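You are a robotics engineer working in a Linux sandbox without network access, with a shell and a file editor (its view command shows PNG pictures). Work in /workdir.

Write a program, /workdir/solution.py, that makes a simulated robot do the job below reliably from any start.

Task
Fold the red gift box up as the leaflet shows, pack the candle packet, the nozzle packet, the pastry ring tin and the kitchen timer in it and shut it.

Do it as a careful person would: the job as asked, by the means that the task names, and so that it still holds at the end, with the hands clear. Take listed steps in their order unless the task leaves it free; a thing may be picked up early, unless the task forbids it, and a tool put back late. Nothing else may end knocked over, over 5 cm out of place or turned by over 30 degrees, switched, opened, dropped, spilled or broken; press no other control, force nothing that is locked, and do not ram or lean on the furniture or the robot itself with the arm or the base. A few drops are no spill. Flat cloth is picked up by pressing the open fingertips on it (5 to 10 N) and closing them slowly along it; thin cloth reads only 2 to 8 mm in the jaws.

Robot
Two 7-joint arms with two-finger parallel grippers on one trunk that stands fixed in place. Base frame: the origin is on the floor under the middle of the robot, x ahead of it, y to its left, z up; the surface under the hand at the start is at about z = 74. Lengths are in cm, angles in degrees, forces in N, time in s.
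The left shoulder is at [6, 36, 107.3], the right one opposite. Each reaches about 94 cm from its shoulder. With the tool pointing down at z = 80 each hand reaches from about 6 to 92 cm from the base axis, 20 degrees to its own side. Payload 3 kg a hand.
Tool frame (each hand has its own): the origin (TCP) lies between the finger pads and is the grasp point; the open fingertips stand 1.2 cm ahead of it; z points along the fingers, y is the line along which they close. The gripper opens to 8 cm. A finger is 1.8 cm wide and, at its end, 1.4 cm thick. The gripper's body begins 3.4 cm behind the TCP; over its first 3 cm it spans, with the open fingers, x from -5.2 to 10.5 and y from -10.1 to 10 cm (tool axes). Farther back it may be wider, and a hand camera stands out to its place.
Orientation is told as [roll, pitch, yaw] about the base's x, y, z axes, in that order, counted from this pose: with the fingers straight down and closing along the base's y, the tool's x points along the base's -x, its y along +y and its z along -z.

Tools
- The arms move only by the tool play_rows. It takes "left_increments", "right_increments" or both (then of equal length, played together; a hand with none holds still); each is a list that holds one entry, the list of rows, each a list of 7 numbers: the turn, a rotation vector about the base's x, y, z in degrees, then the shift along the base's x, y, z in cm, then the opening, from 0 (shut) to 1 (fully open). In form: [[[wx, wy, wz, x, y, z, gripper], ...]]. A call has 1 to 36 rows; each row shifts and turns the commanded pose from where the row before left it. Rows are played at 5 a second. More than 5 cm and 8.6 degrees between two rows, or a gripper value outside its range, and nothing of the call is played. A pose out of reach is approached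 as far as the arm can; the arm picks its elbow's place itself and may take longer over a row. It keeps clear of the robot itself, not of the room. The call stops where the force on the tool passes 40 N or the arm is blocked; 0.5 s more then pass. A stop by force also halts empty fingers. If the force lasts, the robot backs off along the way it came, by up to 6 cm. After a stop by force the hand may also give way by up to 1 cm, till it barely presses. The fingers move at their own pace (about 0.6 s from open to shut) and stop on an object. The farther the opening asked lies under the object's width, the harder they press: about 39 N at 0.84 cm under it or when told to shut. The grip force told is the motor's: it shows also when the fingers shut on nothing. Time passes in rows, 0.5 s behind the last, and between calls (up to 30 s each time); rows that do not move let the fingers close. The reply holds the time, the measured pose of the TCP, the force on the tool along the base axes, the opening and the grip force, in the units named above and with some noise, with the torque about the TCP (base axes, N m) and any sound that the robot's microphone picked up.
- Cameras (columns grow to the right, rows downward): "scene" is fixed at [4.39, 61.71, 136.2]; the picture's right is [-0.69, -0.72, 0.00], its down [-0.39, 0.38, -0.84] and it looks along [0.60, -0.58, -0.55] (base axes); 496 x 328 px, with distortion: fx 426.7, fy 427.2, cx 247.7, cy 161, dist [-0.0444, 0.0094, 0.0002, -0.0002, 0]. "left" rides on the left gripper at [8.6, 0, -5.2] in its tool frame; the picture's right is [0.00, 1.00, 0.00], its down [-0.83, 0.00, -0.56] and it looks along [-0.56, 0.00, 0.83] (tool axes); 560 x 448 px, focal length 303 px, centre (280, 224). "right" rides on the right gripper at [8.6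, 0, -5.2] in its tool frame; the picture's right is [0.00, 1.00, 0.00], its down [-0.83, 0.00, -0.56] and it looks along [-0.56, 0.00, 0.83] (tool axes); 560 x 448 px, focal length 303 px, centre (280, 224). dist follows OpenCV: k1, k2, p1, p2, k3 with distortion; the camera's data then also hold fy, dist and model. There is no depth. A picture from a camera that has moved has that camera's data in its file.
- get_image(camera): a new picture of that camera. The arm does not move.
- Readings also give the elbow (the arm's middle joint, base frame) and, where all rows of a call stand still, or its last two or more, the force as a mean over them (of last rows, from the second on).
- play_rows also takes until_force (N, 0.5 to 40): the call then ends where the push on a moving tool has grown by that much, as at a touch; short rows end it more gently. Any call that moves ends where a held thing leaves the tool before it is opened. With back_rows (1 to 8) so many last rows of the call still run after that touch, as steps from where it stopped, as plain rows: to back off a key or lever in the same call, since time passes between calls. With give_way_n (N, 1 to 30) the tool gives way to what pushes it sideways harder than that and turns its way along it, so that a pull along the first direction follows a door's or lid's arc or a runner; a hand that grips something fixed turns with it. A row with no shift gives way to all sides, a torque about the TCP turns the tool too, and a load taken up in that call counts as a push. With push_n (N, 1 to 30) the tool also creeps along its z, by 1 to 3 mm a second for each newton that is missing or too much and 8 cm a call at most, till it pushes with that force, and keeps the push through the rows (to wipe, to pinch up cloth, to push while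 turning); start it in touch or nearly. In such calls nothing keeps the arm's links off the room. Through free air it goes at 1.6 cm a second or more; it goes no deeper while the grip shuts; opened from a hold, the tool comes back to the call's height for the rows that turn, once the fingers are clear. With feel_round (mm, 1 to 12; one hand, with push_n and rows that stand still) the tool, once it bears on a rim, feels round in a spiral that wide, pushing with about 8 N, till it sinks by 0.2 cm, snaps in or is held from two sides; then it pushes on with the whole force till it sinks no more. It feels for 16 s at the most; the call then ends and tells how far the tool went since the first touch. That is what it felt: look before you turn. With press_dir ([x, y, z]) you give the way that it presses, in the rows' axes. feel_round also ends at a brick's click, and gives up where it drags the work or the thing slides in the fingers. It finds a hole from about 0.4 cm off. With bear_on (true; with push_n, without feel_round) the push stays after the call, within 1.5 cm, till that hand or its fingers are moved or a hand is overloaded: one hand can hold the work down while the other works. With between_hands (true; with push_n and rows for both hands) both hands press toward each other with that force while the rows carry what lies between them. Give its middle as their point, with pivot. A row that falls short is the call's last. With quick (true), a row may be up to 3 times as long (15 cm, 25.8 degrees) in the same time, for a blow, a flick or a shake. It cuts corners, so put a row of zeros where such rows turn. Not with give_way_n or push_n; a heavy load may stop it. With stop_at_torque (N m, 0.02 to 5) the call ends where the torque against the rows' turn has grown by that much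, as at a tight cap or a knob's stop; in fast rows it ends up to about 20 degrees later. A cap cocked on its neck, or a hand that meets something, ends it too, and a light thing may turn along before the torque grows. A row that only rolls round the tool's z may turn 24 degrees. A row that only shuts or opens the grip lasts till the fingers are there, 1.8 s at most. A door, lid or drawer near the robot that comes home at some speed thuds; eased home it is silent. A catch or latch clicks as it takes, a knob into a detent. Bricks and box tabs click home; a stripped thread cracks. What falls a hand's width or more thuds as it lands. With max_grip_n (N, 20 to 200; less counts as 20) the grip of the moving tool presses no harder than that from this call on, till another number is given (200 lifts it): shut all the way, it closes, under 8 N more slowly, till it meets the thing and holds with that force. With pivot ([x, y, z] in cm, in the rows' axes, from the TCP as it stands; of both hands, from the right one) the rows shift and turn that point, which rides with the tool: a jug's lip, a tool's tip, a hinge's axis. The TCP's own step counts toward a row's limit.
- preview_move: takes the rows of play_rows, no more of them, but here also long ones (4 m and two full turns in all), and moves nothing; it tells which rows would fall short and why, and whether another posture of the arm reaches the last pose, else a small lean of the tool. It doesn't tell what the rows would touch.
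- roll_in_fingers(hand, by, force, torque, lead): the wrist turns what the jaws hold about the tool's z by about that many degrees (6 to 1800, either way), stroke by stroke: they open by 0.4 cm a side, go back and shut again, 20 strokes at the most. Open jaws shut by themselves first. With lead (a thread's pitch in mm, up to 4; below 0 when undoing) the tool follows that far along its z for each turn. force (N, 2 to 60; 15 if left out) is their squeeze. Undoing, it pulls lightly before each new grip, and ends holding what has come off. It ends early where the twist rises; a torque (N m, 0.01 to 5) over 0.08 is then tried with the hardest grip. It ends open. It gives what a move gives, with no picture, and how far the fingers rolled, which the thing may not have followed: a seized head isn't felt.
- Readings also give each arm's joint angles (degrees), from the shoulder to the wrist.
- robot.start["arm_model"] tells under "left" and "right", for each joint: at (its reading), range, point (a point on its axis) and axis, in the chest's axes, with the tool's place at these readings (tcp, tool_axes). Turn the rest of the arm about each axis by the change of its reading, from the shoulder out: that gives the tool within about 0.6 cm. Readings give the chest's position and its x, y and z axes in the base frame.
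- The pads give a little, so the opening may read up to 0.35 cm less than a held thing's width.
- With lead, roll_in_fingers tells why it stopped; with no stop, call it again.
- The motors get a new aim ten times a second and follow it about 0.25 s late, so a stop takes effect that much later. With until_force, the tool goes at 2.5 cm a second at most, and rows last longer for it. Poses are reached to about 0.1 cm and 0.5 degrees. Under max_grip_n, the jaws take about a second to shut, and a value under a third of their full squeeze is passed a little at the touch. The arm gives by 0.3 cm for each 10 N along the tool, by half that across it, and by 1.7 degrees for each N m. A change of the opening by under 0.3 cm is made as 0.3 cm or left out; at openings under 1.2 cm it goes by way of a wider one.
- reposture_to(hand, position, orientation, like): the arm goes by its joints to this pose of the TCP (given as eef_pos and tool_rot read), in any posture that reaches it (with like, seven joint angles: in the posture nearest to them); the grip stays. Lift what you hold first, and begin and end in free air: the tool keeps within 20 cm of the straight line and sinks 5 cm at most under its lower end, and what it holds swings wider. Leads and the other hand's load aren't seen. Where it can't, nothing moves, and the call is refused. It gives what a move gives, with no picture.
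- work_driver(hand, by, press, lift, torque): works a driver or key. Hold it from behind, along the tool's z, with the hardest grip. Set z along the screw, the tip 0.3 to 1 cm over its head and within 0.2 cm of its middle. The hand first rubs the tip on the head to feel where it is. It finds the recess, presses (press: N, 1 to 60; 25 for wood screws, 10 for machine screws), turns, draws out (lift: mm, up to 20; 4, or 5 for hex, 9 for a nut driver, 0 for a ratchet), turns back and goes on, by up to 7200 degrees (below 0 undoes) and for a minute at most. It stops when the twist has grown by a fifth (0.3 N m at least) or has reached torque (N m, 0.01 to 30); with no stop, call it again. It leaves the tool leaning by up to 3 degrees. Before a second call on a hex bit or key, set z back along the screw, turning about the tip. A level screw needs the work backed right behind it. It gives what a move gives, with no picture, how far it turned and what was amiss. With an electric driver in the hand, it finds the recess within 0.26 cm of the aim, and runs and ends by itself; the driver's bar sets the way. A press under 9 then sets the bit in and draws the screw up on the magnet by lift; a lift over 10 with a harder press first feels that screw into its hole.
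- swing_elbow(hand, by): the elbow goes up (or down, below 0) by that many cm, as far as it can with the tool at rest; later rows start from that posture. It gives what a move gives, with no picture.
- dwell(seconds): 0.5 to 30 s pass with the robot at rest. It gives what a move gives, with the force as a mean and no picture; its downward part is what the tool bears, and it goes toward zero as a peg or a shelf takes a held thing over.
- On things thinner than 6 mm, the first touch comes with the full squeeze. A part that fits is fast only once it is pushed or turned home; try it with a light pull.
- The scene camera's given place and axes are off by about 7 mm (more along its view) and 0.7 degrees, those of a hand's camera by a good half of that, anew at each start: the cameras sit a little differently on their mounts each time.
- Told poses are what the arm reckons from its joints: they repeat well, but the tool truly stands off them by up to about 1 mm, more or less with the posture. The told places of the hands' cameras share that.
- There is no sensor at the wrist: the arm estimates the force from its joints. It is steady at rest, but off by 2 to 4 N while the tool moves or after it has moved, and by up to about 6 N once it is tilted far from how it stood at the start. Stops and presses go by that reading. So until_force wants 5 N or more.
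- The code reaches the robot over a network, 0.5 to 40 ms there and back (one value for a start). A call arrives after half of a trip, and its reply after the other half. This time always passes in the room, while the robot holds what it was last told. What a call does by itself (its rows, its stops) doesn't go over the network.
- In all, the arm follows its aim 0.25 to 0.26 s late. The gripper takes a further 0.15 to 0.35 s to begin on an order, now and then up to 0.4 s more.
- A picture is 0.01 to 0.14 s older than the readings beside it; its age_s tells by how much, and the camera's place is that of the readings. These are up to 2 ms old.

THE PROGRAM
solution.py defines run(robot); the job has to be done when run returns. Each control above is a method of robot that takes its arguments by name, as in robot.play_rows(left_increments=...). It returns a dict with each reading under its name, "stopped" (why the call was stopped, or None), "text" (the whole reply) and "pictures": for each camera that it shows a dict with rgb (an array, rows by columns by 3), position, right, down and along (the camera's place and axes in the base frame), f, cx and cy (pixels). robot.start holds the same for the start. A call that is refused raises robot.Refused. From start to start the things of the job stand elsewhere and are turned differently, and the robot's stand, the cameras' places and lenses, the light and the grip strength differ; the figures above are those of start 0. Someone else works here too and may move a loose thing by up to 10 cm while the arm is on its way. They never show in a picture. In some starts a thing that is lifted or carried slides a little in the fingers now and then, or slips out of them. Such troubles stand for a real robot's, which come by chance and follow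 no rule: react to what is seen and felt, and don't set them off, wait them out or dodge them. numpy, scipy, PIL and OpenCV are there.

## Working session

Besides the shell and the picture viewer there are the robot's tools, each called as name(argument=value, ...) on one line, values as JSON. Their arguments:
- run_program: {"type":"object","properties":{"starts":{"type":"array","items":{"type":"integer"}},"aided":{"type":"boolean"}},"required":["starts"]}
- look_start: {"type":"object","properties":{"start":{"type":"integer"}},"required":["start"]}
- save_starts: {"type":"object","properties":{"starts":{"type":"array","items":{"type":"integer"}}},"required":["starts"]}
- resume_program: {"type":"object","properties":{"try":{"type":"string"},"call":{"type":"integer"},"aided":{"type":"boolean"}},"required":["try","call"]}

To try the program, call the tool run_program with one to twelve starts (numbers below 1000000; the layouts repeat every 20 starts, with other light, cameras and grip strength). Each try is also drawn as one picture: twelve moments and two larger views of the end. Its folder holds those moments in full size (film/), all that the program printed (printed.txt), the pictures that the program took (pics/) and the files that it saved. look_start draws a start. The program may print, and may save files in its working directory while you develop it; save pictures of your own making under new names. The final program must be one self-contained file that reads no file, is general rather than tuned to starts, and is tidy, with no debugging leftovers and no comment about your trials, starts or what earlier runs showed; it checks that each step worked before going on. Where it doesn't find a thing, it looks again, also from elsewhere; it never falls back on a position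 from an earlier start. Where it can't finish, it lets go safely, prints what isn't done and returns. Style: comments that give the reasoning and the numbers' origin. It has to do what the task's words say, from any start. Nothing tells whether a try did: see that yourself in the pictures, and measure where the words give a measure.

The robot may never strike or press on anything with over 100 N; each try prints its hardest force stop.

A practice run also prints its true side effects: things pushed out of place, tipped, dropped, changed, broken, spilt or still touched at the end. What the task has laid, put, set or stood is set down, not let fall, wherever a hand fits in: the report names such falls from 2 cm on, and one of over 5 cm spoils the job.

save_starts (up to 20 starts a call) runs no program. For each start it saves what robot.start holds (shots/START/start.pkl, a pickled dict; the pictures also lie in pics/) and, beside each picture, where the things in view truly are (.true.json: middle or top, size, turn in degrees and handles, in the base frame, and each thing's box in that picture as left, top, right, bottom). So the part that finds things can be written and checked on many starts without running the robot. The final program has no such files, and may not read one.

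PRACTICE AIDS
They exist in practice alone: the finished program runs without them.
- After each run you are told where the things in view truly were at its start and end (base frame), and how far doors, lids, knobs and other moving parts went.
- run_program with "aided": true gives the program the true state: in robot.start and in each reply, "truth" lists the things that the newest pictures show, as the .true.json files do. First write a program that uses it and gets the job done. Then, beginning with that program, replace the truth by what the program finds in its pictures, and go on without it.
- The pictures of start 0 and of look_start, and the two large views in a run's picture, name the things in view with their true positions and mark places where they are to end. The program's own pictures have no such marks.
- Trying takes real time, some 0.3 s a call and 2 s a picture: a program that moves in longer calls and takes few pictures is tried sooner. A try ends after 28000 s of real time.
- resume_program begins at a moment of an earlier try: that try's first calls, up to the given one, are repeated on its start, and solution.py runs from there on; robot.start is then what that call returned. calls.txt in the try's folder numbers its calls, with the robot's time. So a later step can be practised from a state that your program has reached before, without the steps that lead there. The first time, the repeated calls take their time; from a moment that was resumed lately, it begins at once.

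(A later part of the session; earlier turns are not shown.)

run_program(starts=[0,11,13,17,3,5], aided=true)

```text
start 0: the program crashed; ended at 230 s after 150 calls; force stops 1, the hardest at 40 N; side effects: gift is still touched; picture: runs/071_start0/film.png
truly, at the start (base frame, cm): red gift box middle [69.5, -14.2, 74.1], turned 180.0 degrees; candle packet middle [67.6, 27.9, 75.4], turned -132.0 degrees; red gift box inside top [69.5, -14.3, 74.3], turned 180.0 degrees; nozzle packet middle [53.0, 22.6, 75.4], turned -127.0 degrees; pastry ring tin middle [61.6, 32.9, 75.4], turned 140.0 degrees; kitchen timer middle [58.9, 17.6, 75.4], turned 140.0 degrees; red gift box right side middle [59.4, -14.1, 74.1], turned to -0.0 degrees (shut 90.0, open 0.0); red gift box front wall middle [69.5, -3.5, 74.1], turned to -0.0 degrees (shut 90.0, open 0.0); red gift box left side middle [79.6, -14.2, 74.1], turned to -0.0 degrees (shut 90.0, open 0.0); red gift box wall top middle [69.5, -0.7, 74.1], turned to -0.0 degrees (shut 90.0, open 0.0); red gift box back wall middle [69.5, -24.8, 74.1], turned to -0.0 degrees (shut 90.0, open 0.0); red gift box right front ear middle [59.4, -3.4, 74.1], turned to -0.0 degrees (shut 90.0, open 0.0); red gift box right back ear middle [59.4, -24.7, 74.1], turned to 0.0 degrees (shut 90.0, open 0.0); red gift box inner wall middle [69.5, 2.0, 74.1], turned to 0.0 degrees (shut 90.0, open 0.0); red gift box left front ear middle [79.6, -3.4, 74.1], turned to -0.0 degrees (shut 90.0, open 0.0); white goods tray middle [60.2, 25.0, 74.6], turned 140.0 degrees
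truly, at the end (base frame, cm): red gift box middle [59.8, -14.4, 74.1], turned -162.0 degrees; candle packet middle [67.6, 27.9, 75.4], turned -132.0 degrees; red gift box inside top [59.9, -14.5, 74.3], turned -162.0 degrees; nozzle packet middle [53.0, 22.6, 75.4], turned -127.0 degrees; pastry ring tin middle [61.6, 32.9, 75.4], turned 140.0 degrees; kitchen timer middle [58.9, 17.6, 75.4], turned 140.0 degrees; red gift box front wall middle [56.6, -4.2, 74.2], turned to 0.1 degrees (shut 90.0, open 0.0); red gift box left side middle [69.5, -11.3, 74.2], turned to 0.0 degrees (shut 90.0, open 0.0); red gift box left front ear middle [66.2, -1.1, 74.2], turned to 0.1 degrees (shut 90.0, open 0.0); red gift box back wall middle [63.1, -24.5, 74.2], turned to 0.0 degrees (shut 90.0, open 0.0); red gift box wall top middle [55.8, -1.6, 74.2], turned to -0.1 degrees (shut 90.0, open 0.0); red gift box left back ear middle [72.7, -21.4, 74.2], turned to 0.2 degrees (shut 90.0, open 0.0); red gift box right side middle [52.4, -16.7, 76.6], turned to 85.4 degrees (shut 90.0, open 0.0); red gift box inner wall middle [55.0, 1.0, 74.2], turned to 0.1 degrees (shut 90.0, open 0.0); red gift box right back ear middle [55.2, -26.9, 76.6], turned to -7.7 degrees (shut 90.0, open 0.0); red gift box right front ear middle [48.8, -6.6, 76.6], turned to -7.6 degrees (shut 90.0, open 0.0)
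truly, parts that move: red gift box right side turns from 90 (shut) to 0 (open) degrees: -0 at the start, -0 to 145.9 on the way, 85.4 at the end; red gift box front wall turns from 90 (shut) to 0 (open) degrees: -0 at the start, -0 to 0.1 on the way, 0.1 at the end; red gift box left side turns from 90 (shut) to 0 (open) degrees: -0 at the start, -0 to 0.1 on the way, 0 at the end; red gift box wall top turns from 90 (shut) to 0 (open) degrees: -0 at the start, -0.1 to -0 on the way, -0.1 at the end; red gift box back wall turns from 90 (shut) to 0 (open) degrees: -0 at the start, -0.2 to -0 on the way, 0 at the end; red gift box right front ear turns from 90 (shut) to 0 (open) degrees: -0 at the start, -21.7 to -0 on the way, -7.6 at the end; red gift box right back ear turns from 90 (shut) to 0 (open) degrees: 0 at the start, -22 to 0 on the way, -7.7 at the end; red gift box inner wall turns from 90 (shut) to 0 (open) degrees: 0 at the start, 0 to 0.1 on the way, 0.1 at the end
lift_side broken off: stopped in row 26 (left hand): the force on the tool passed its limit at 40 N (the readings are from after the stop); the comman
Traceback (most recent call last):
  File "solution.py", line 2012, in run
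    save(job, STEP[0]); print('== #%d' % SPY.n, STEPS[STEP[0]][0]); STEPS[STEP[0]][1](job)
                                                                    ~~~~~~~~~~~~~~~~~^^^^^
  File "solution.py", line 1804, in fold_sides
    attempt(job, lift_side, options(force=[14 + number], **either), {name: 28})
    ~~~~~~~^^^^^^^^^^^^^^^^^^^^^^^^^^^^^^^^^^^^^^^^^^^^^^^^^^^^^^^^^^^^^^^^^^^^
  File "solution.py", line 1946, in attempt
    save(job, STEP[0]); return _attempt(job, motion, *a, **k)
                               ~~~~~~~~^^^^^^^^^^^^^^^^^^^^^^
  File "solution.py", line 1774, in attempt
    perform(job, motion, variants)
    ~~~~~~~^^^^^^^^^^^^^^^^^^^^^^^
  File "solution.py", line 984, in perform
    return motion(job, **plan.variant)
  File "solution.py", line 1126, in lift_side
    prise(job, worker, edge, force, 56)
    ~~~~~^^^^^^^^^^^^^^^^^^^^^^^^^^^^^^
  File "solution.py", line 1089, in prise
    job.press(hand, arc, -edge.out - 0.15 * UP, force)
    ~~~~~~~~~^^^^^^^^^^^^^^^^^^^^^^^^^^^^^^^^^^^^^^^^^
  File "solution.py", line 690, in press
    self.play({hand: list(map(self.in_room, poses))}, slack=np.inf, push_n=force,
    ~~~~~~~~~^^^^^^^^^^^^^^^^^^^^^^^^^^^^^^^^^^^^^^^^^^^^^^^^^^^^^^^^^^^^^^^^^^^^
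  File "solution.py", line 1982, in _checked
    try: return _play(s, rows, **k)
                ~~~~~^^^^^^^^^^^^^^
  File "solution.py", line 767, in play
    self.reply = self.robot.play_rows(**increments, **options)
                 ~~~~~~~~~~~~~~~~~~~~^^^^^^^^^^^^^^^^^^^^^^^^^
  File "solution.py", line 1906, in call
    o = getattr(s.r, name)(**kw); s.n += 1; s.note(o); s.clock = o.get('clock', s.clock)
Refused: row 1 steps farther than a row can; nothing moved

start 11: the program ran to its end; ended at 522 s after 306 calls; force stops 0; side effects: none; picture: runs/071_start11/film.png
truly, at the start (base frame, cm): red gift box middle [55.1, -35.5, 74.1], turned -169.0 degrees; candle packet middle [45.0, -3.0, 75.4], turned 68.0 degrees; red gift box inside top [55.2, -35.7, 74.3], turned -169.0 degrees; nozzle packet middle [56.9, 7.0, 75.4], turned 73.0 degrees; pastry ring tin middle [52.3, -5.7, 75.4], turned -20.0 degrees; kitchen timer middle [49.6, 9.7, 75.4], turned -20.0 degrees; white goods tray middle [50.9, 2.2, 74.6], turned -20.0 degrees; red gift box right side middle [45.2, -37.3, 74.1], turned to -0.0 degrees (shut 90.0, open 0.0); red gift box back wall middle [57.1, -45.9, 74.1], turned to -0.0 degrees (shut 90.0, open 0.0); red gift box front wall middle [53.2, -25.0, 74.1], turned to -0.0 degrees (shut 90.0, open 0.0); red gift box right back ear middle [47.1, -47.7, 74.1], turned to 0.0 degrees (shut 90.0, open 0.0); red gift box left side middle [65.1, -33.6, 74.1], turned to -0.0 degrees (shut 90.0, open 0.0); red gift box right front ear middle [43.2, -26.8, 74.1], turned to -0.0 degrees (shut 90.0, open 0.0); red gift box wall top middle [52.7, -22.3, 74.1], turned to -0.0 degrees (shut 90.0, open 0.0); red gift box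 left back ear middle [67.0, -44.0, 74.1], turned to 0.0 degrees (shut 90.0, open 0.0); red gift box inner wall middle [52.2, -19.6, 74.1], turned to 0.0 degrees (shut 90.0, open 0.0)
truly, at the end (base frame, cm): red gift box middle [47.1, -34.6, 74.2], turned -149.0 degrees; candle packet middle [45.0, -3.0, 75.4], turned 68.0 degrees; red gift box inside top [47.1, -34.8, 74.3], turned -149.0 degrees; pastry ring tin middle [52.3, -5.7, 75.4], turned -20.0 degrees; kitchen timer middle [49.6, 9.7, 75.4], turned -20.0 degrees; red gift box left front ear middle [47.5, -24.5, 77.2], turned to 76.7 degrees (shut 90.0, open 0.0); red gift box right front ear middle [38.5, -29.9, 76.7], turned to 78.0 degrees (shut 90.0, open 0.0); red gift box wall top middle [40.2, -23.1, 74.2], turned to 0.2 degrees (shut 90.0, open 0.0); red gift box inner wall middle [38.8, -20.7, 74.2], turned to 0.3 degrees (shut 90.0, open 0.0); red gift box front wall middle [41.6, -25.5, 74.2], turned to 0.5 degrees (shut 90.0, open 0.0); red gift box lid flap middle [62.5, -60.8, 74.1], turned to 0.0 degrees (shut 90.0, open 0.0); red gift box lid middle [57.6, -52.5, 74.2], turned to -0.0 degrees (shut 90.0, open 0.0); red gift box right lid wing middle [50.0, -57.4, 74.2], turned to 0.0 degrees (shut 90.0, open 0.0); red gift box left lid wing middle [65.6, -48.1, 74.2], turned to 0.1 degrees (shut 90.0, open 0.0); red gift box right side middle [40.4, -38.6, 76.6], turned to 87.2 degrees (shut 90.0, open 0.0); red gift box left side middle [54.2, -30.4, 76.5], turned to 75.2 degrees (shut 90.0, open 0.0)
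truly, parts that move: red gift box right side turns from 90 (shut) to 0 (open) degrees: -0 at the start, -0 to 148.4 on the way, 87.2 at the end; red gift box back wall turns from 90 (shut) to 0 (open) degrees: -0 at the start, -0.1 to -0 on the way, 0 at the end; red gift box front wall turns from 90 (shut) to 0 (open) degrees: -0 at the start, -0 to 6.3 on the way, 0.5 at the end; red gift box right back ear turns from 90 (shut) to 0 (open) degrees: 0 at the start, -27.8 to 144.4 on the way, 84.1 at the end; red gift box left side turns from 90 (shut) to 0 (open) degrees: -0 at the start, -0 to 148.3 on the way, 75.2 at the end; red gift box right front ear turns from 90 (shut) to 0 (open) degrees: -0 at the start, -27.8 to 134.4 on the way, 78 at the end; red gift box wall top turns from 90 (shut) to 0 (open) degrees: -0 at the start, -0.2 to 9.7 on the way, 0.2 at the end; red gift box left back ear turns from 90 (shut) to 0 (open) degrees: 0 at the start, -27.8 to 143.5 on the way, 83.4 at the end
FAILED could not lift the front

start 13: the program ran to its end; ended at 518 s after 309 calls; force stops 0; side effects: none; picture: runs/071_start13/film.png
truly, at the start (base frame, cm): red gift box middle [57.9, -27.3, 74.1], turned -149.0 degrees; candle packet middle [58.3, 8.1, 75.4], turned -21.0 degrees; red gift box inside top [58.0, -27.4, 74.3], turned -149.0 degrees; nozzle packet middle [68.5, -3.7, 75.4], turned -16.0 degrees; pastry ring tin middle [55.7, 0.8, 75.4], turned -109.0 degrees; kitchen timer middle [71.0, 3.7, 75.4], turned -109.0 degrees; red gift box right front ear middle [43.7, -23.3, 74.1], turned to -0.0 degrees (shut 90.0, open 0.0); red gift box front wall middle [52.4, -18.2, 74.1], turned to -0.0 degrees (shut 90.0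, open 0.0); red gift box wall top middle [51.0, -15.8, 74.1], turned to -0.0 degrees (shut 90.0, open 0.0); red gift box inner wall middle [49.5, -13.5, 74.1], turned to 0.0 degrees (shut 90.0, open 0.0); red gift box right side middle [49.3, -32.5, 74.1], turned to -0.0 degrees (shut 90.0, open 0.0); red gift box left front ear middle [61.0, -12.9, 74.1], turned to -0.0 degrees (shut 90.0, open 0.0); red gift box left side middle [66.6, -22.0, 74.1], turned to -0.0 degrees (shut 90.0, open 0.0); red gift box right back ear middle [54.8, -41.6, 74.1], turned to 0.0 degrees (shut 90.0, open 0.0); white goods tray middle [63.6, 2.2, 74.6], turned -109.0 degrees; red gift box back wall middle [63.4, -36.4, 74.1], turned to -0.0 degrees (shut 90.0, open 0.0)
truly, at the end (base frame, cm): red gift box middle [57.0, -27.0, 74.2], turned -150.0 degrees; candle packet middle [58.3, 8.1, 75.4], turned -21.0 degrees; red gift box inside top [57.1, -27.2, 74.3], turned -150.0 degrees; nozzle packet middle [68.5, -3.7, 75.4], turned -16.0 degrees; pastry ring tin middle [55.7, 0.8, 75.4], turned -109.0 degrees; red gift box left front ear middle [57.8, -16.7, 77.4], turned to 76.0 degrees (shut 90.0, open 0.0); red gift box right front ear middle [48.6, -22.2, 76.8], turned to 78.7 degrees (shut 90.0, open 0.0); red gift box wall top middle [50.3, -15.4, 74.2], turned to -0.0 degrees (shut 90.0, open 0.0); red gift box inner wall middle [48.9, -13.0, 74.1], turned to 0.0 degrees (shut 90.0, open 0.0); red gift box front wall middle [51.7, -17.8, 74.2], turned to -0.0 degrees (shut 90.0, open 0.0); red gift box lid flap middle [72.3, -53.3, 74.1], turned to 0.0 degrees (shut 90.0, open 0.0); red gift box lid middle [67.4, -45.0, 74.2], turned to -0.0 degrees (shut 90.0, open 0.0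); red gift box left lid wing middle [75.4, -40.7, 74.2], turned to 0.0 degrees (shut 90.0, open 0.0); red gift box right lid wing middle [59.7, -49.8, 74.2], turned to 0.0 degrees (shut 90.0, open 0.0); red gift box right side middle [50.3, -30.9, 76.6], turned to 86.5 degrees (shut 90.0, open 0.0); red gift box left side middle [64.4, -22.8, 76.5], turned to 69.6 degrees (shut 90.0, open 0.0)
truly, parts that move: red gift box right front ear turns from 90 (shut) to 0 (open) degrees: -0 at the start, -24.5 to 135.7 on the way, 78.7 at the end; red gift box front wall turns from 90 (shut) to 0 (open) degrees: -0 at the start, -0 to 6.2 on the way, -0 at the end; red gift box wall top turns from 90 (shut) to 0 (open) degrees: -0 at the start, -0.3 to 10.4 on the way, -0 at the end; red gift box inner wall turns from 90 (shut) to 0 (open) degrees: 0 at the start, -0.3 to 9.8 on the way, 0 at the end; red gift box right side turns from 90 (shut) to 0 (open) degrees: -0 at the start, -0 to 146.9 on the way, 86.5 at the end; red gift box left front ear turns from 90 (shut) to 0 (open) degrees: -0 at the start, -25.8 to 131.5 on the way, 76 at the end; red gift box left side turns from 90 (shut) to 0 (open) degrees: -0 at the start, -0 to 147.4 on the way, 69.6 at the end; red gift box right back ear turns from 90 (shut) to 0 (open) degrees: 0 at the start, -24.9 to 144.2 on the way, 83.8 at the end
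FAILED could not lift the front

start 17: the program ran to its end; ended at 518 s after 307 calls; force stops 0; side effects: none; picture: runs/071_start17/film.png
truly, at the start (base frame, cm): red gift box middle [52.0, -30.2, 74.1], turned 166.0 degrees; candle packet middle [50.9, 6.9, 75.4], turned -2.0 degrees; red gift box inside top [52.0, -30.4, 74.3], turned 166.0 degrees; nozzle packet middle [64.4, -0.9, 75.4], turned 3.0 degrees; pastry ring tin middle [50.9, -0.9, 75.4], turned -90.0 degrees; kitchen timer middle [64.4, 6.9, 75.4], turned -90.0 degrees; red gift box back wall middle [49.4, -40.5, 74.1], turned to -0.0 degrees (shut 90.0, open 0.0); red gift box left back ear middle [59.1, -43.0, 74.1], turned to 0.0 degrees (shut 90.0, open 0.0); red gift box left side middle [61.8, -32.7, 74.1], turned to -0.0 degrees (shut 90.0, open 0.0); white goods tray middle [57.9, 3.1, 74.6], turned -90.0 degrees; red gift box right back ear middle [39.6, -37.9, 74.1], turned to 0.0 degrees (shut 90.0, open 0.0); red gift box right side middle [42.2, -27.7, 74.1], turned to -0.0 degrees (shut 90.0, open 0.0); red gift box lid middle [46.8, -50.3, 74.1], turned to -0.0 degrees (shut 90.0, open 0.0); red gift box left lid wing middle [55.6, -52.9, 74.1], turned to 0.0 degrees (shut 90.0, open 0.0); red gift box front wall middle [54.7, -19.9, 74.1], turned to -0.0 degrees (shut 90.0, open 0.0); red gift box left front ear middle [64.5, -22.3, 74.1], turned to -0.0 degrees (shut 90.0, open 0.0)
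truly, at the end (base frame, cm): red gift box middle [48.6, -34.7, 74.2], turned 178.0 degrees; candle packet middle [50.9, 6.9, 75.4], turned -2.0 degrees; red gift box inside top [48.6, -34.9, 74.3], turned 178.0 degrees; nozzle packet middle [64.4, -0.9, 75.4], turned 3.0 degrees; pastry ring tin middle [50.9, -0.9, 75.4], turned -90.0 degrees; kitchen timer middle [64.4, 6.9, 75.4], turned -90.0 degrees; red gift box left front ear middle [54.8, -26.4, 77.5], turned to 76.2 degrees (shut 90.0, open 0.0); red gift box right front ear middle [44.0, -26.1, 76.8], turned to 77.1 degrees (shut 90.0, open 0.0); red gift box inner wall middle [49.2, -18.8, 75.5], turned to 0.4 degrees (shut 90.0, open 0.0); red gift box wall top middle [49.1, -21.3, 74.5], turned to 17.4 degrees (shut 90.0, open 0.0); red gift box front wall middle [49.0, -24.1, 74.3], turned to 2.7 degrees (shut 90.0, open 0.0); red gift box lid flap middle [47.4, -65.1, 74.1], turned to -0.0 degrees (shut 90.0, open 0.0); red gift box lid middle [47.8, -55.4, 74.2], turned to -0.0 degrees (shut 90.0, open 0.0); red gift box left lid wing middle [56.8, -56.1, 74.2], turned to 0.0 degrees (shut 90.0, open 0.0); red gift box right lid wing middle [38.7, -55.4, 74.2], turned to 0.0 degrees (shut 90.0, open 0.0); red gift box right side middle [40.8, -34.4, 76.6], turned to 86.8 degrees (shut 90.0, open 0.0)
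truly, parts that move: red gift box back wall turns from 90 (shut) to 0 (open) degrees: -0 at the start, -0.1 to -0 on the way, 0 at the end; red gift box left back ear turns from 90 (shut) to 0 (open) degrees: 0 at the start, -24.8 to 139.9 on the way, 81 at the end; red gift box left side turns from 90 (shut) to 0 (open) degrees: -0 at the start, -0 to 147 on the way, 68.2 at the end; red gift box right back ear turns from 90 (shut) to 0 (open) degrees: 0 at the start, -26 to 146.2 on the way, 84.9 at the end; red gift box right side turns from 90 (shut) to 0 (open) degrees: -0 at the start, -0 to 147.4 on the way, 86.8 at the end; red gift box lid turns from 90 (shut) to 0 (open) degrees: -0 at the start, -0 to 0.1 on the way, -0 at the end; red gift box left lid wing turns from 90 (shut) to 0 (open) degrees: 0 at the start, 0 to 0 on the way, 0 at the end; red gift box front wall turns from 90 (shut) to 0 (open) degrees: -0 at the start, -0 to 6.3 on the way, 2.7 at the end
FAILED could not lift the front

start 3: the program ran to its end; ended at 552 s after 328 calls; force stops 0; side effects: none; picture: runs/071_start3/film.png
truly, at the start (base frame, cm): red gift box middle [58.9, -26.4, 74.1], turned 152.0 degrees; candle packet middle [69.2, 0.8, 75.4], turned 179.0 degrees; red gift box inside top [58.8, -26.6, 74.3], turned 152.0 degrees; nozzle packet middle [55.6, 8.3, 75.4], turned -176.0 degrees; pastry ring tin middle [69.1, 8.6, 75.4], turned 91.0 degrees; kitchen timer middle [55.7, 0.5, 75.4], turned 91.0 degrees; red gift box left side middle [67.8, -31.2, 74.1], turned to -0.0 degrees (shut 90.0, open 0.0); red gift box back wall middle [53.9, -35.8, 74.1], turned to -0.0 degrees (shut 90.0, open 0.0); red gift box left back ear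 middle [62.9, -40.5, 74.1], turned to 0.0 degrees (shut 90.0, open 0.0); red gift box right side middle [50.0, -21.7, 74.1], turned to -0.0 degrees (shut 90.0, open 0.0); red gift box front wall middle [63.9, -17.0, 74.1], turned to -0.0 degrees (shut 90.0, open 0.0); red gift box right back ear middle [45.0, -31.0, 74.1], turned to 0.0 degrees (shut 90.0, open 0.0); red gift box left front ear middle [72.8, -21.6, 74.1], turned to -0.0 degrees (shut 90.0, open 0.0); red gift box wall top middle [65.2, -14.6, 74.1], turned to -0.0 degrees (shut 90.0, open 0.0); red gift box right front ear middle [55.0, -12.2, 74.1], turned to -0.0 degrees (shut 90.0, open 0.0); red gift box inner wall middle [66.5, -12.1, 74.1], turned to 0.0 degrees (shut 90.0, open 0.0)
truly, at the end (base frame, cm): red gift box middle [54.9, -30.5, 74.2], turned 180.0 degrees; candle packet middle [69.2, 0.8, 75.4], turned 179.0 degrees; red gift box inside top [54.9, -30.6, 74.3], turned 180.0 degrees; nozzle packet middle [55.6, 8.3, 75.4], turned -176.0 degrees; pastry ring tin middle [69.1, 8.6, 75.4], turned 91.0 degrees; kitchen timer middle [55.7, 0.5, 75.4], turned 91.0 degrees; red gift box left front ear middle [60.6, -22.0, 77.4], turned to 76.1 degrees (shut 90.0, open 0.0); red gift box right front ear middle [50.1, -22.2, 76.7], turned to 80.5 degrees (shut 90.0, open 0.0); red gift box wall top middle [54.9, -17.1, 74.2], turned to 0.0 degrees (shut 90.0, open 0.0); red gift box inner wall middle [54.9, -14.3, 74.2], turned to 0.3 degrees (shut 90.0, open 0.0); red gift box front wall middle [54.9, -19.8, 74.2], turned to 0.0 degrees (shut 90.0, open 0.0); red gift box lid flap middle [54.8, -60.8, 74.1], turned to 0.0 degrees (shut 90.0, open 0.0); red gift box lid middle [54.8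, -51.2, 74.2], turned to -0.0 degrees (shut 90.0, open 0.0); red gift box left lid wing middle [63.9, -51.6, 74.2], turned to 0.1 degrees (shut 90.0, open 0.0); red gift box right lid wing middle [45.7, -51.5, 74.2], turned to 0.0 degrees (shut 90.0, open 0.0); red gift box right side middle [47.2, -30.5, 76.6], turned to 88.4 degrees (shut 90.0, open 0.0)
truly, parts that move: red gift box left side turns from 90 (shut) to 0 (open) degrees: -0 at the start, -0 to 152.5 on the way, 71.9 at the end; red gift box back wall turns from 90 (shut) to 0 (open) degrees: -0 at the start, -0.3 to -0 on the way, 0 at the end; red gift box left back ear turns from 90 (shut) to 0 (open) degrees: 0 at the start, -42.6 to 143.4 on the way, 83.4 at the end; red gift box right side turns from 90 (shut) to 0 (open) degrees: -0 at the start, -0 to 152.8 on the way, 88.4 at the end; red gift box front wall turns from 90 (shut) to 0 (open) degrees: -0 at the start, -0 to 3.9 on the way, 0 at the end; red gift box right back ear turns from 90 (shut) to 0 (open) degrees: 0 at the start, -43.7 to 150 on the way, 87.3 at the end; red gift box left front ear turns from 90 (shut) to 0 (open) degrees: -0 at the start, -42.2 to 131.6 on the way, 76.1 at the end; red gift box wall top turns from 90 (shut) to 0 (open) degrees: -0 at the start, -0.1 to 12.9 on the way, 0 at the end
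FAILED could not lift the front

start 5: the program ran to its end; ended at 116 s after 92 calls; force stops 0; side effects: none; picture: runs/071_start5/film.png
truly, at the start (base frame, cm): red gift box middle [53.0, -16.0, 74.1], turned -165.0 degrees; candle packet middle [72.7, 13.4, 75.4], turned 179.0 degrees; red gift box inside top [53.0, -16.2, 74.3], turned -165.0 degrees; nozzle packet middle [59.0, 20.9, 75.4], turned -176.0 degrees; pastry ring tin middle [72.5, 21.2, 75.4], turned 91.0 degrees; kitchen timer middle [59.2, 13.1, 75.4], turned 91.0 degrees; red gift box back wall middle [55.8, -26.3, 74.1], turned to -0.0 degrees (shut 90.0, open 0.0); red gift box lid middle [58.4, -36.0, 74.1], turned to 0.0 degrees (shut 90.0, open 0.0); red gift box left back ear middle [65.5, -23.6, 74.1], turned to 0.0 degrees (shut 90.0, open 0.0); red gift box right back ear middle [46.0, -28.8, 74.1], turned to 0.0 degrees (shut 90.0, open 0.0); red gift box left lid wing middle [67.3, -33.9, 74.1], turned to 0.0 degrees (shut 90.0, open 0.0); red gift box right lid wing middle [49.7, -38.7, 74.1], turned to 0.0 degrees (shut 90.0, open 0.0); white goods tray middle [65.6, 17.0, 74.6], turned 91.0 degrees; red gift box left side middle [62.7, -13.4, 74.1], turned to -0.0 degrees (shut 90.0, open 0.0); red gift box right side middle [43.2, -18.7, 74.1], turned to -0.0 degrees (shut 90.0, open 0.0); red gift box lid flap middle [60.9, -45.3, 74.1], turned to 0.0 degrees (shut 90.0, open 0.0)
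truly, at the end (base frame, cm): red gift box middle [53.0, -16.2, 74.2], turned -164.0 degrees; candle packet middle [72.7, 13.4, 75.4], turned 179.0 degrees; red gift box inside top [53.1, -16.3, 74.3], turned -164.0 degrees; nozzle packet middle [59.0, 20.9, 75.4], turned -176.0 degrees; pastry ring tin middle [72.5, 21.2, 75.4], turned 91.0 degrees; kitchen timer middle [59.2, 13.1, 75.4], turned 91.0 degrees; red gift box wall top middle [49.5, -3.2, 74.2], turned to -0.0 degrees (shut 90.0, open 0.0); red gift box inner wall middle [48.7, -0.6, 74.2], turned to -0.0 degrees (shut 90.0, open 0.0); red gift box front wall middle [50.2, -5.9, 74.2], turned to 0.0 degrees (shut 90.0, open 0.0); red gift box lid flap middle [61.2, -45.4, 74.1], turned to 0.0 degrees (shut 90.0, open 0.0); red gift box lid middle [58.6, -36.1, 74.1], turned to 0.0 degrees (shut 90.0, open 0.0); red gift box right lid wing middle [49.9, -38.9, 74.2], turned to 0.0 degrees (shut 90.0, open 0.0); red gift box left lid wing middle [67.4, -34.0, 74.2], turned to 0.0 degrees (shut 90.0, open 0.0); red gift box left front ear middle [59.9, -3.1, 74.2], turned to 0.0 degrees (shut 90.0, open 0.0); red gift box right front ear middle [40.4, -8.5, 74.2], turned to -0.0 degrees (shut 90.0, open 0.0); red gift box back wall middle [55.9, -26.4, 74.1], turned to -0.0 degrees (shut 90.0, open 0.0)
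truly, parts that move: red gift box back wall turns from 90 (shut) to 0 (open) degrees: -0 at the start, -0 to -0 on the way, -0 at the end; red gift box lid turns from 90 (shut) to 0 (open) degrees: 0 at the start, 0 to 0 on the way, 0 at the end; red gift box left back ear turns from 90 (shut) to 0 (open) degrees: 0 at the start, 0 to 0 on the way, 0 at the end; red gift box right back ear turns from 90 (shut) to 0 (open) degrees: 0 at the start, 0 to 0 on the way, 0 at the end; red gift box left lid wing turns from 90 (shut) to 0 (open) degrees: 0 at the start, 0 to 0 on the way, 0 at the end; red gift box right lid wing turns from 90 (shut) to 0 (open) degrees: 0 at the start, 0 to 0 on the way, 0 at the end; red gift box left side turns from 90 (shut) to 0 (open) degrees: -0 at the start, -0 to -0 on the way, 0 at the end; red gift box right side turns from 90 (shut) to 0 (open) degrees: -0 at the start, -0 to 1 on the way, 1 at the end
lift_side broken off: the table is not felt beside the card
lift_side broken off: the table is not felt beside the card
lift_side broken off: the table is not felt beside the card
FAILED could not lift the near side
```

```bash
cd /workdir && wc -l src/*.py
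```

```text
    55 src/a_head.py
    74 src/b_box.py
   141 src/c_arm.py
   226 src/e_vision.py
   144 src/e_world.py
   249 src/f_robot.py
   110 src/g_plan.py
   267 src/h_tray.py
   182 src/i_lid.py
   248 src/j_pack.py
   186 src/k_steps.py
   136 src/z_dev.py
  2018 total
```

```bash
cd /workdir && cat src/a_head.py src/b_box.py
```

```text
"""Fold the red gift box as its leaflet shows, pack the four goods and shut it.

Lengths are in cm, angles in degrees, forces in N.  Most motions are written in the box's own
frame: the origin is on the table under the middle of the base panel, v points to the front
wall, u runs across the box and z is up.  The lid lies toward -v.
"""
from collections import namedtuple
from contextlib import suppress
from itertools import product

import cv2
import numpy as np
from scipy.ndimage import binary_opening, distance_transform_edt, gaussian_filter1d, map_coordinates
from scipy.optimize import least_squares
from scipy.spatial.transform import Rotation

TABLE = 74.0                                # height of the table top, from the task
HANDS = ('left', 'right')
OTHER = {'left': 'right', 'right': 'left'}
SIGN = {'left': 1, 'right': -1}             # the side of the box (in v) that a hand works from
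U, V, UP = np.eye(3)
DOWN = np.diag([-1.0, 1.0, -1.0])           # the tool's axes at roll = pitch = yaw = 0


class Trouble(Exception):
    """A step cannot be finished."""


def vec(*values):
    return np.array(values, float)


def unit(v):
    return v / np.linalg.norm(v)


def cos(degrees):
    return np.cos(np.radians(degrees))


def sin(degrees):
    return np.sin(np.radians(degrees))


def turn(axis, degrees):
    """Rotation matrix about a unit axis."""
    return cv2.Rodrigues(np.radians(degrees) * np.asarray(axis, float))[0]


def heading(v):
    return np.degrees(np.arctan2(v[1], v[0]))


def wrap(degrees, period=360):
    return (degrees + period / 2) % period - period / 2


# ---------------------------------------------------------------------------------------------
# The box: rigid card panels on hinges.  Sizes were measured on pictures of the flat blank.
# ---------------------------------------------------------------------------------------------
CARD = 0.3                                  # thickness; hinges lie in the middle of the card
SIDE_U, WALL_V, WALL = 7.65, 8.15, 4.92     # hinges of the sides and walls; their height
EAR_V = 7.82                                # hinges of the ears
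TOP_V, INNER_V, FRONT_END = 13.07, 13.74, 18.4
LID, WING_U, WING, FLAP = 15.28, 7.18, 4.05, 3.84
LID_V = -WALL_V - WALL
FLAP_V = LID_V - LID
DOUBLE_V = 7.81                             # middle of the finished double front wall


def _panels():
    """name -> (parent, point on the hinge, direction away from it, outline), all as they lie flat."""
    def both(half):
        return half + [(-u, v) for u, v in reversed(half)]

    panels = {
        'base': (None, None, None, both([(SIDE_U, -WALL_V), (SIDE_U, WALL_V)])),
        'front': ('base', WALL_V * V, V, both([(7.73, WALL_V), (7.73, TOP_V)])),
        'top': ('front', TOP_V * V, V, both([(7.33, TOP_V), (7.33, INNER_V)])),
        'inner': ('top', INNER_V * V, V, both([(7.33, INNER_V), (7.0, FRONT_END), (5.9, FRONT_END),
                                               (5.7, 18.69), (2.76, 18.69), (2.56, FRONT_END)])),
        'back': ('base', -WALL_V * V, -V, both([(SIDE_U, -WALL_V), (SIDE_U, LID_V)])),
        'lid': ('back', LID_V * V, -V, both([(WING_U, LID_V), (WING_U, FLAP_V)])),
        'flap': ('lid', FLAP_V * V, -V, both([(6.65, FLAP_V), (5.5, FLAP_V - FLAP)]))}
    for name, s in (('near', -1), ('far', 1)):
        def mirrored(points):
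            return [(s * u, v) for u, v in points]

        edge, wing = SIDE_U + WALL, WING_U + WING
        panels[name + ' side'] = ('base', s * SIDE_U * U, s * U, mirrored(
            [(SIDE_U, -EAR_V), (edge, -EAR_V), (edge, EAR_V), (SIDE_U, EAR_V)]))
        for end, f, reach in (('front', 1, 13.78), ('back', -1, 13.44)):
            panels[f'{name} {end} ear'] = (name + ' side', f * EAR_V * V, f * V, mirrored(
                [(7.95, f * EAR_V), (12.32, f * EAR_V), (12.32, f * (reach - 1.95)),
                 (11.3, f * reach), (7.95, f * reach)]))
        panels[name + ' wing'] = ('lid', s * WING_U * U, s * U, mirrored(
            [(WING_U, -13.6), (8.2, -13.9), (9.2, -14.8), (10.2, -16.15), (wing, -18.1),
             (wing, -26.05), (WING_U, -27.58)]))
    outlines = {name: np.array([(u, v, 0.0) for u, v in p[3]]) for name, p in panels.items()}
    # A folded crease is red out to its corner, so both panels reach a little over their hinge.
    for name, (parent, hinge, out, _) in list(panels.items())[1:]:
        for outline, way in ((outlines[parent], out), (outlines[name], -out)):
            outline[np.abs((outline - hinge) @ out) < 0.01] += 0.4 * CARD * way
    return {name: (*p[:3], outlines[name]) for name, p in panels.items()}


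PANELS = _panels()
POSE = ('x', 'y', 'yaw')


def flat_box(x, y, yaw):
    """A box is a dict of its place on the table and the angle of each crease."""
    return dict({name: 0.0 for name in PANELS if name != 'base'}, x=x, y=y, yaw=yaw)


def box_frame(box):
    return turn(UP, box['yaw']), vec(box['x'], box['y'], TABLE)


def panel_frames(box):
    """name -> (rotation, shift) that takes a panel from its flat outline to the robot's base frame."""
    R, t = box_frame(box)
    frames = {'base': (R, t + UP * CARD / 2)}
    for name, (parent, hinge, out, _) in PANELS.items():
        if parent:
            R, t = frames[parent]
            fold = turn((out[1], -out[0], 0), box[name])
            frames[name] = (R @ fold, t + R @ (hinge - fold @ hinge))
    return frames
```

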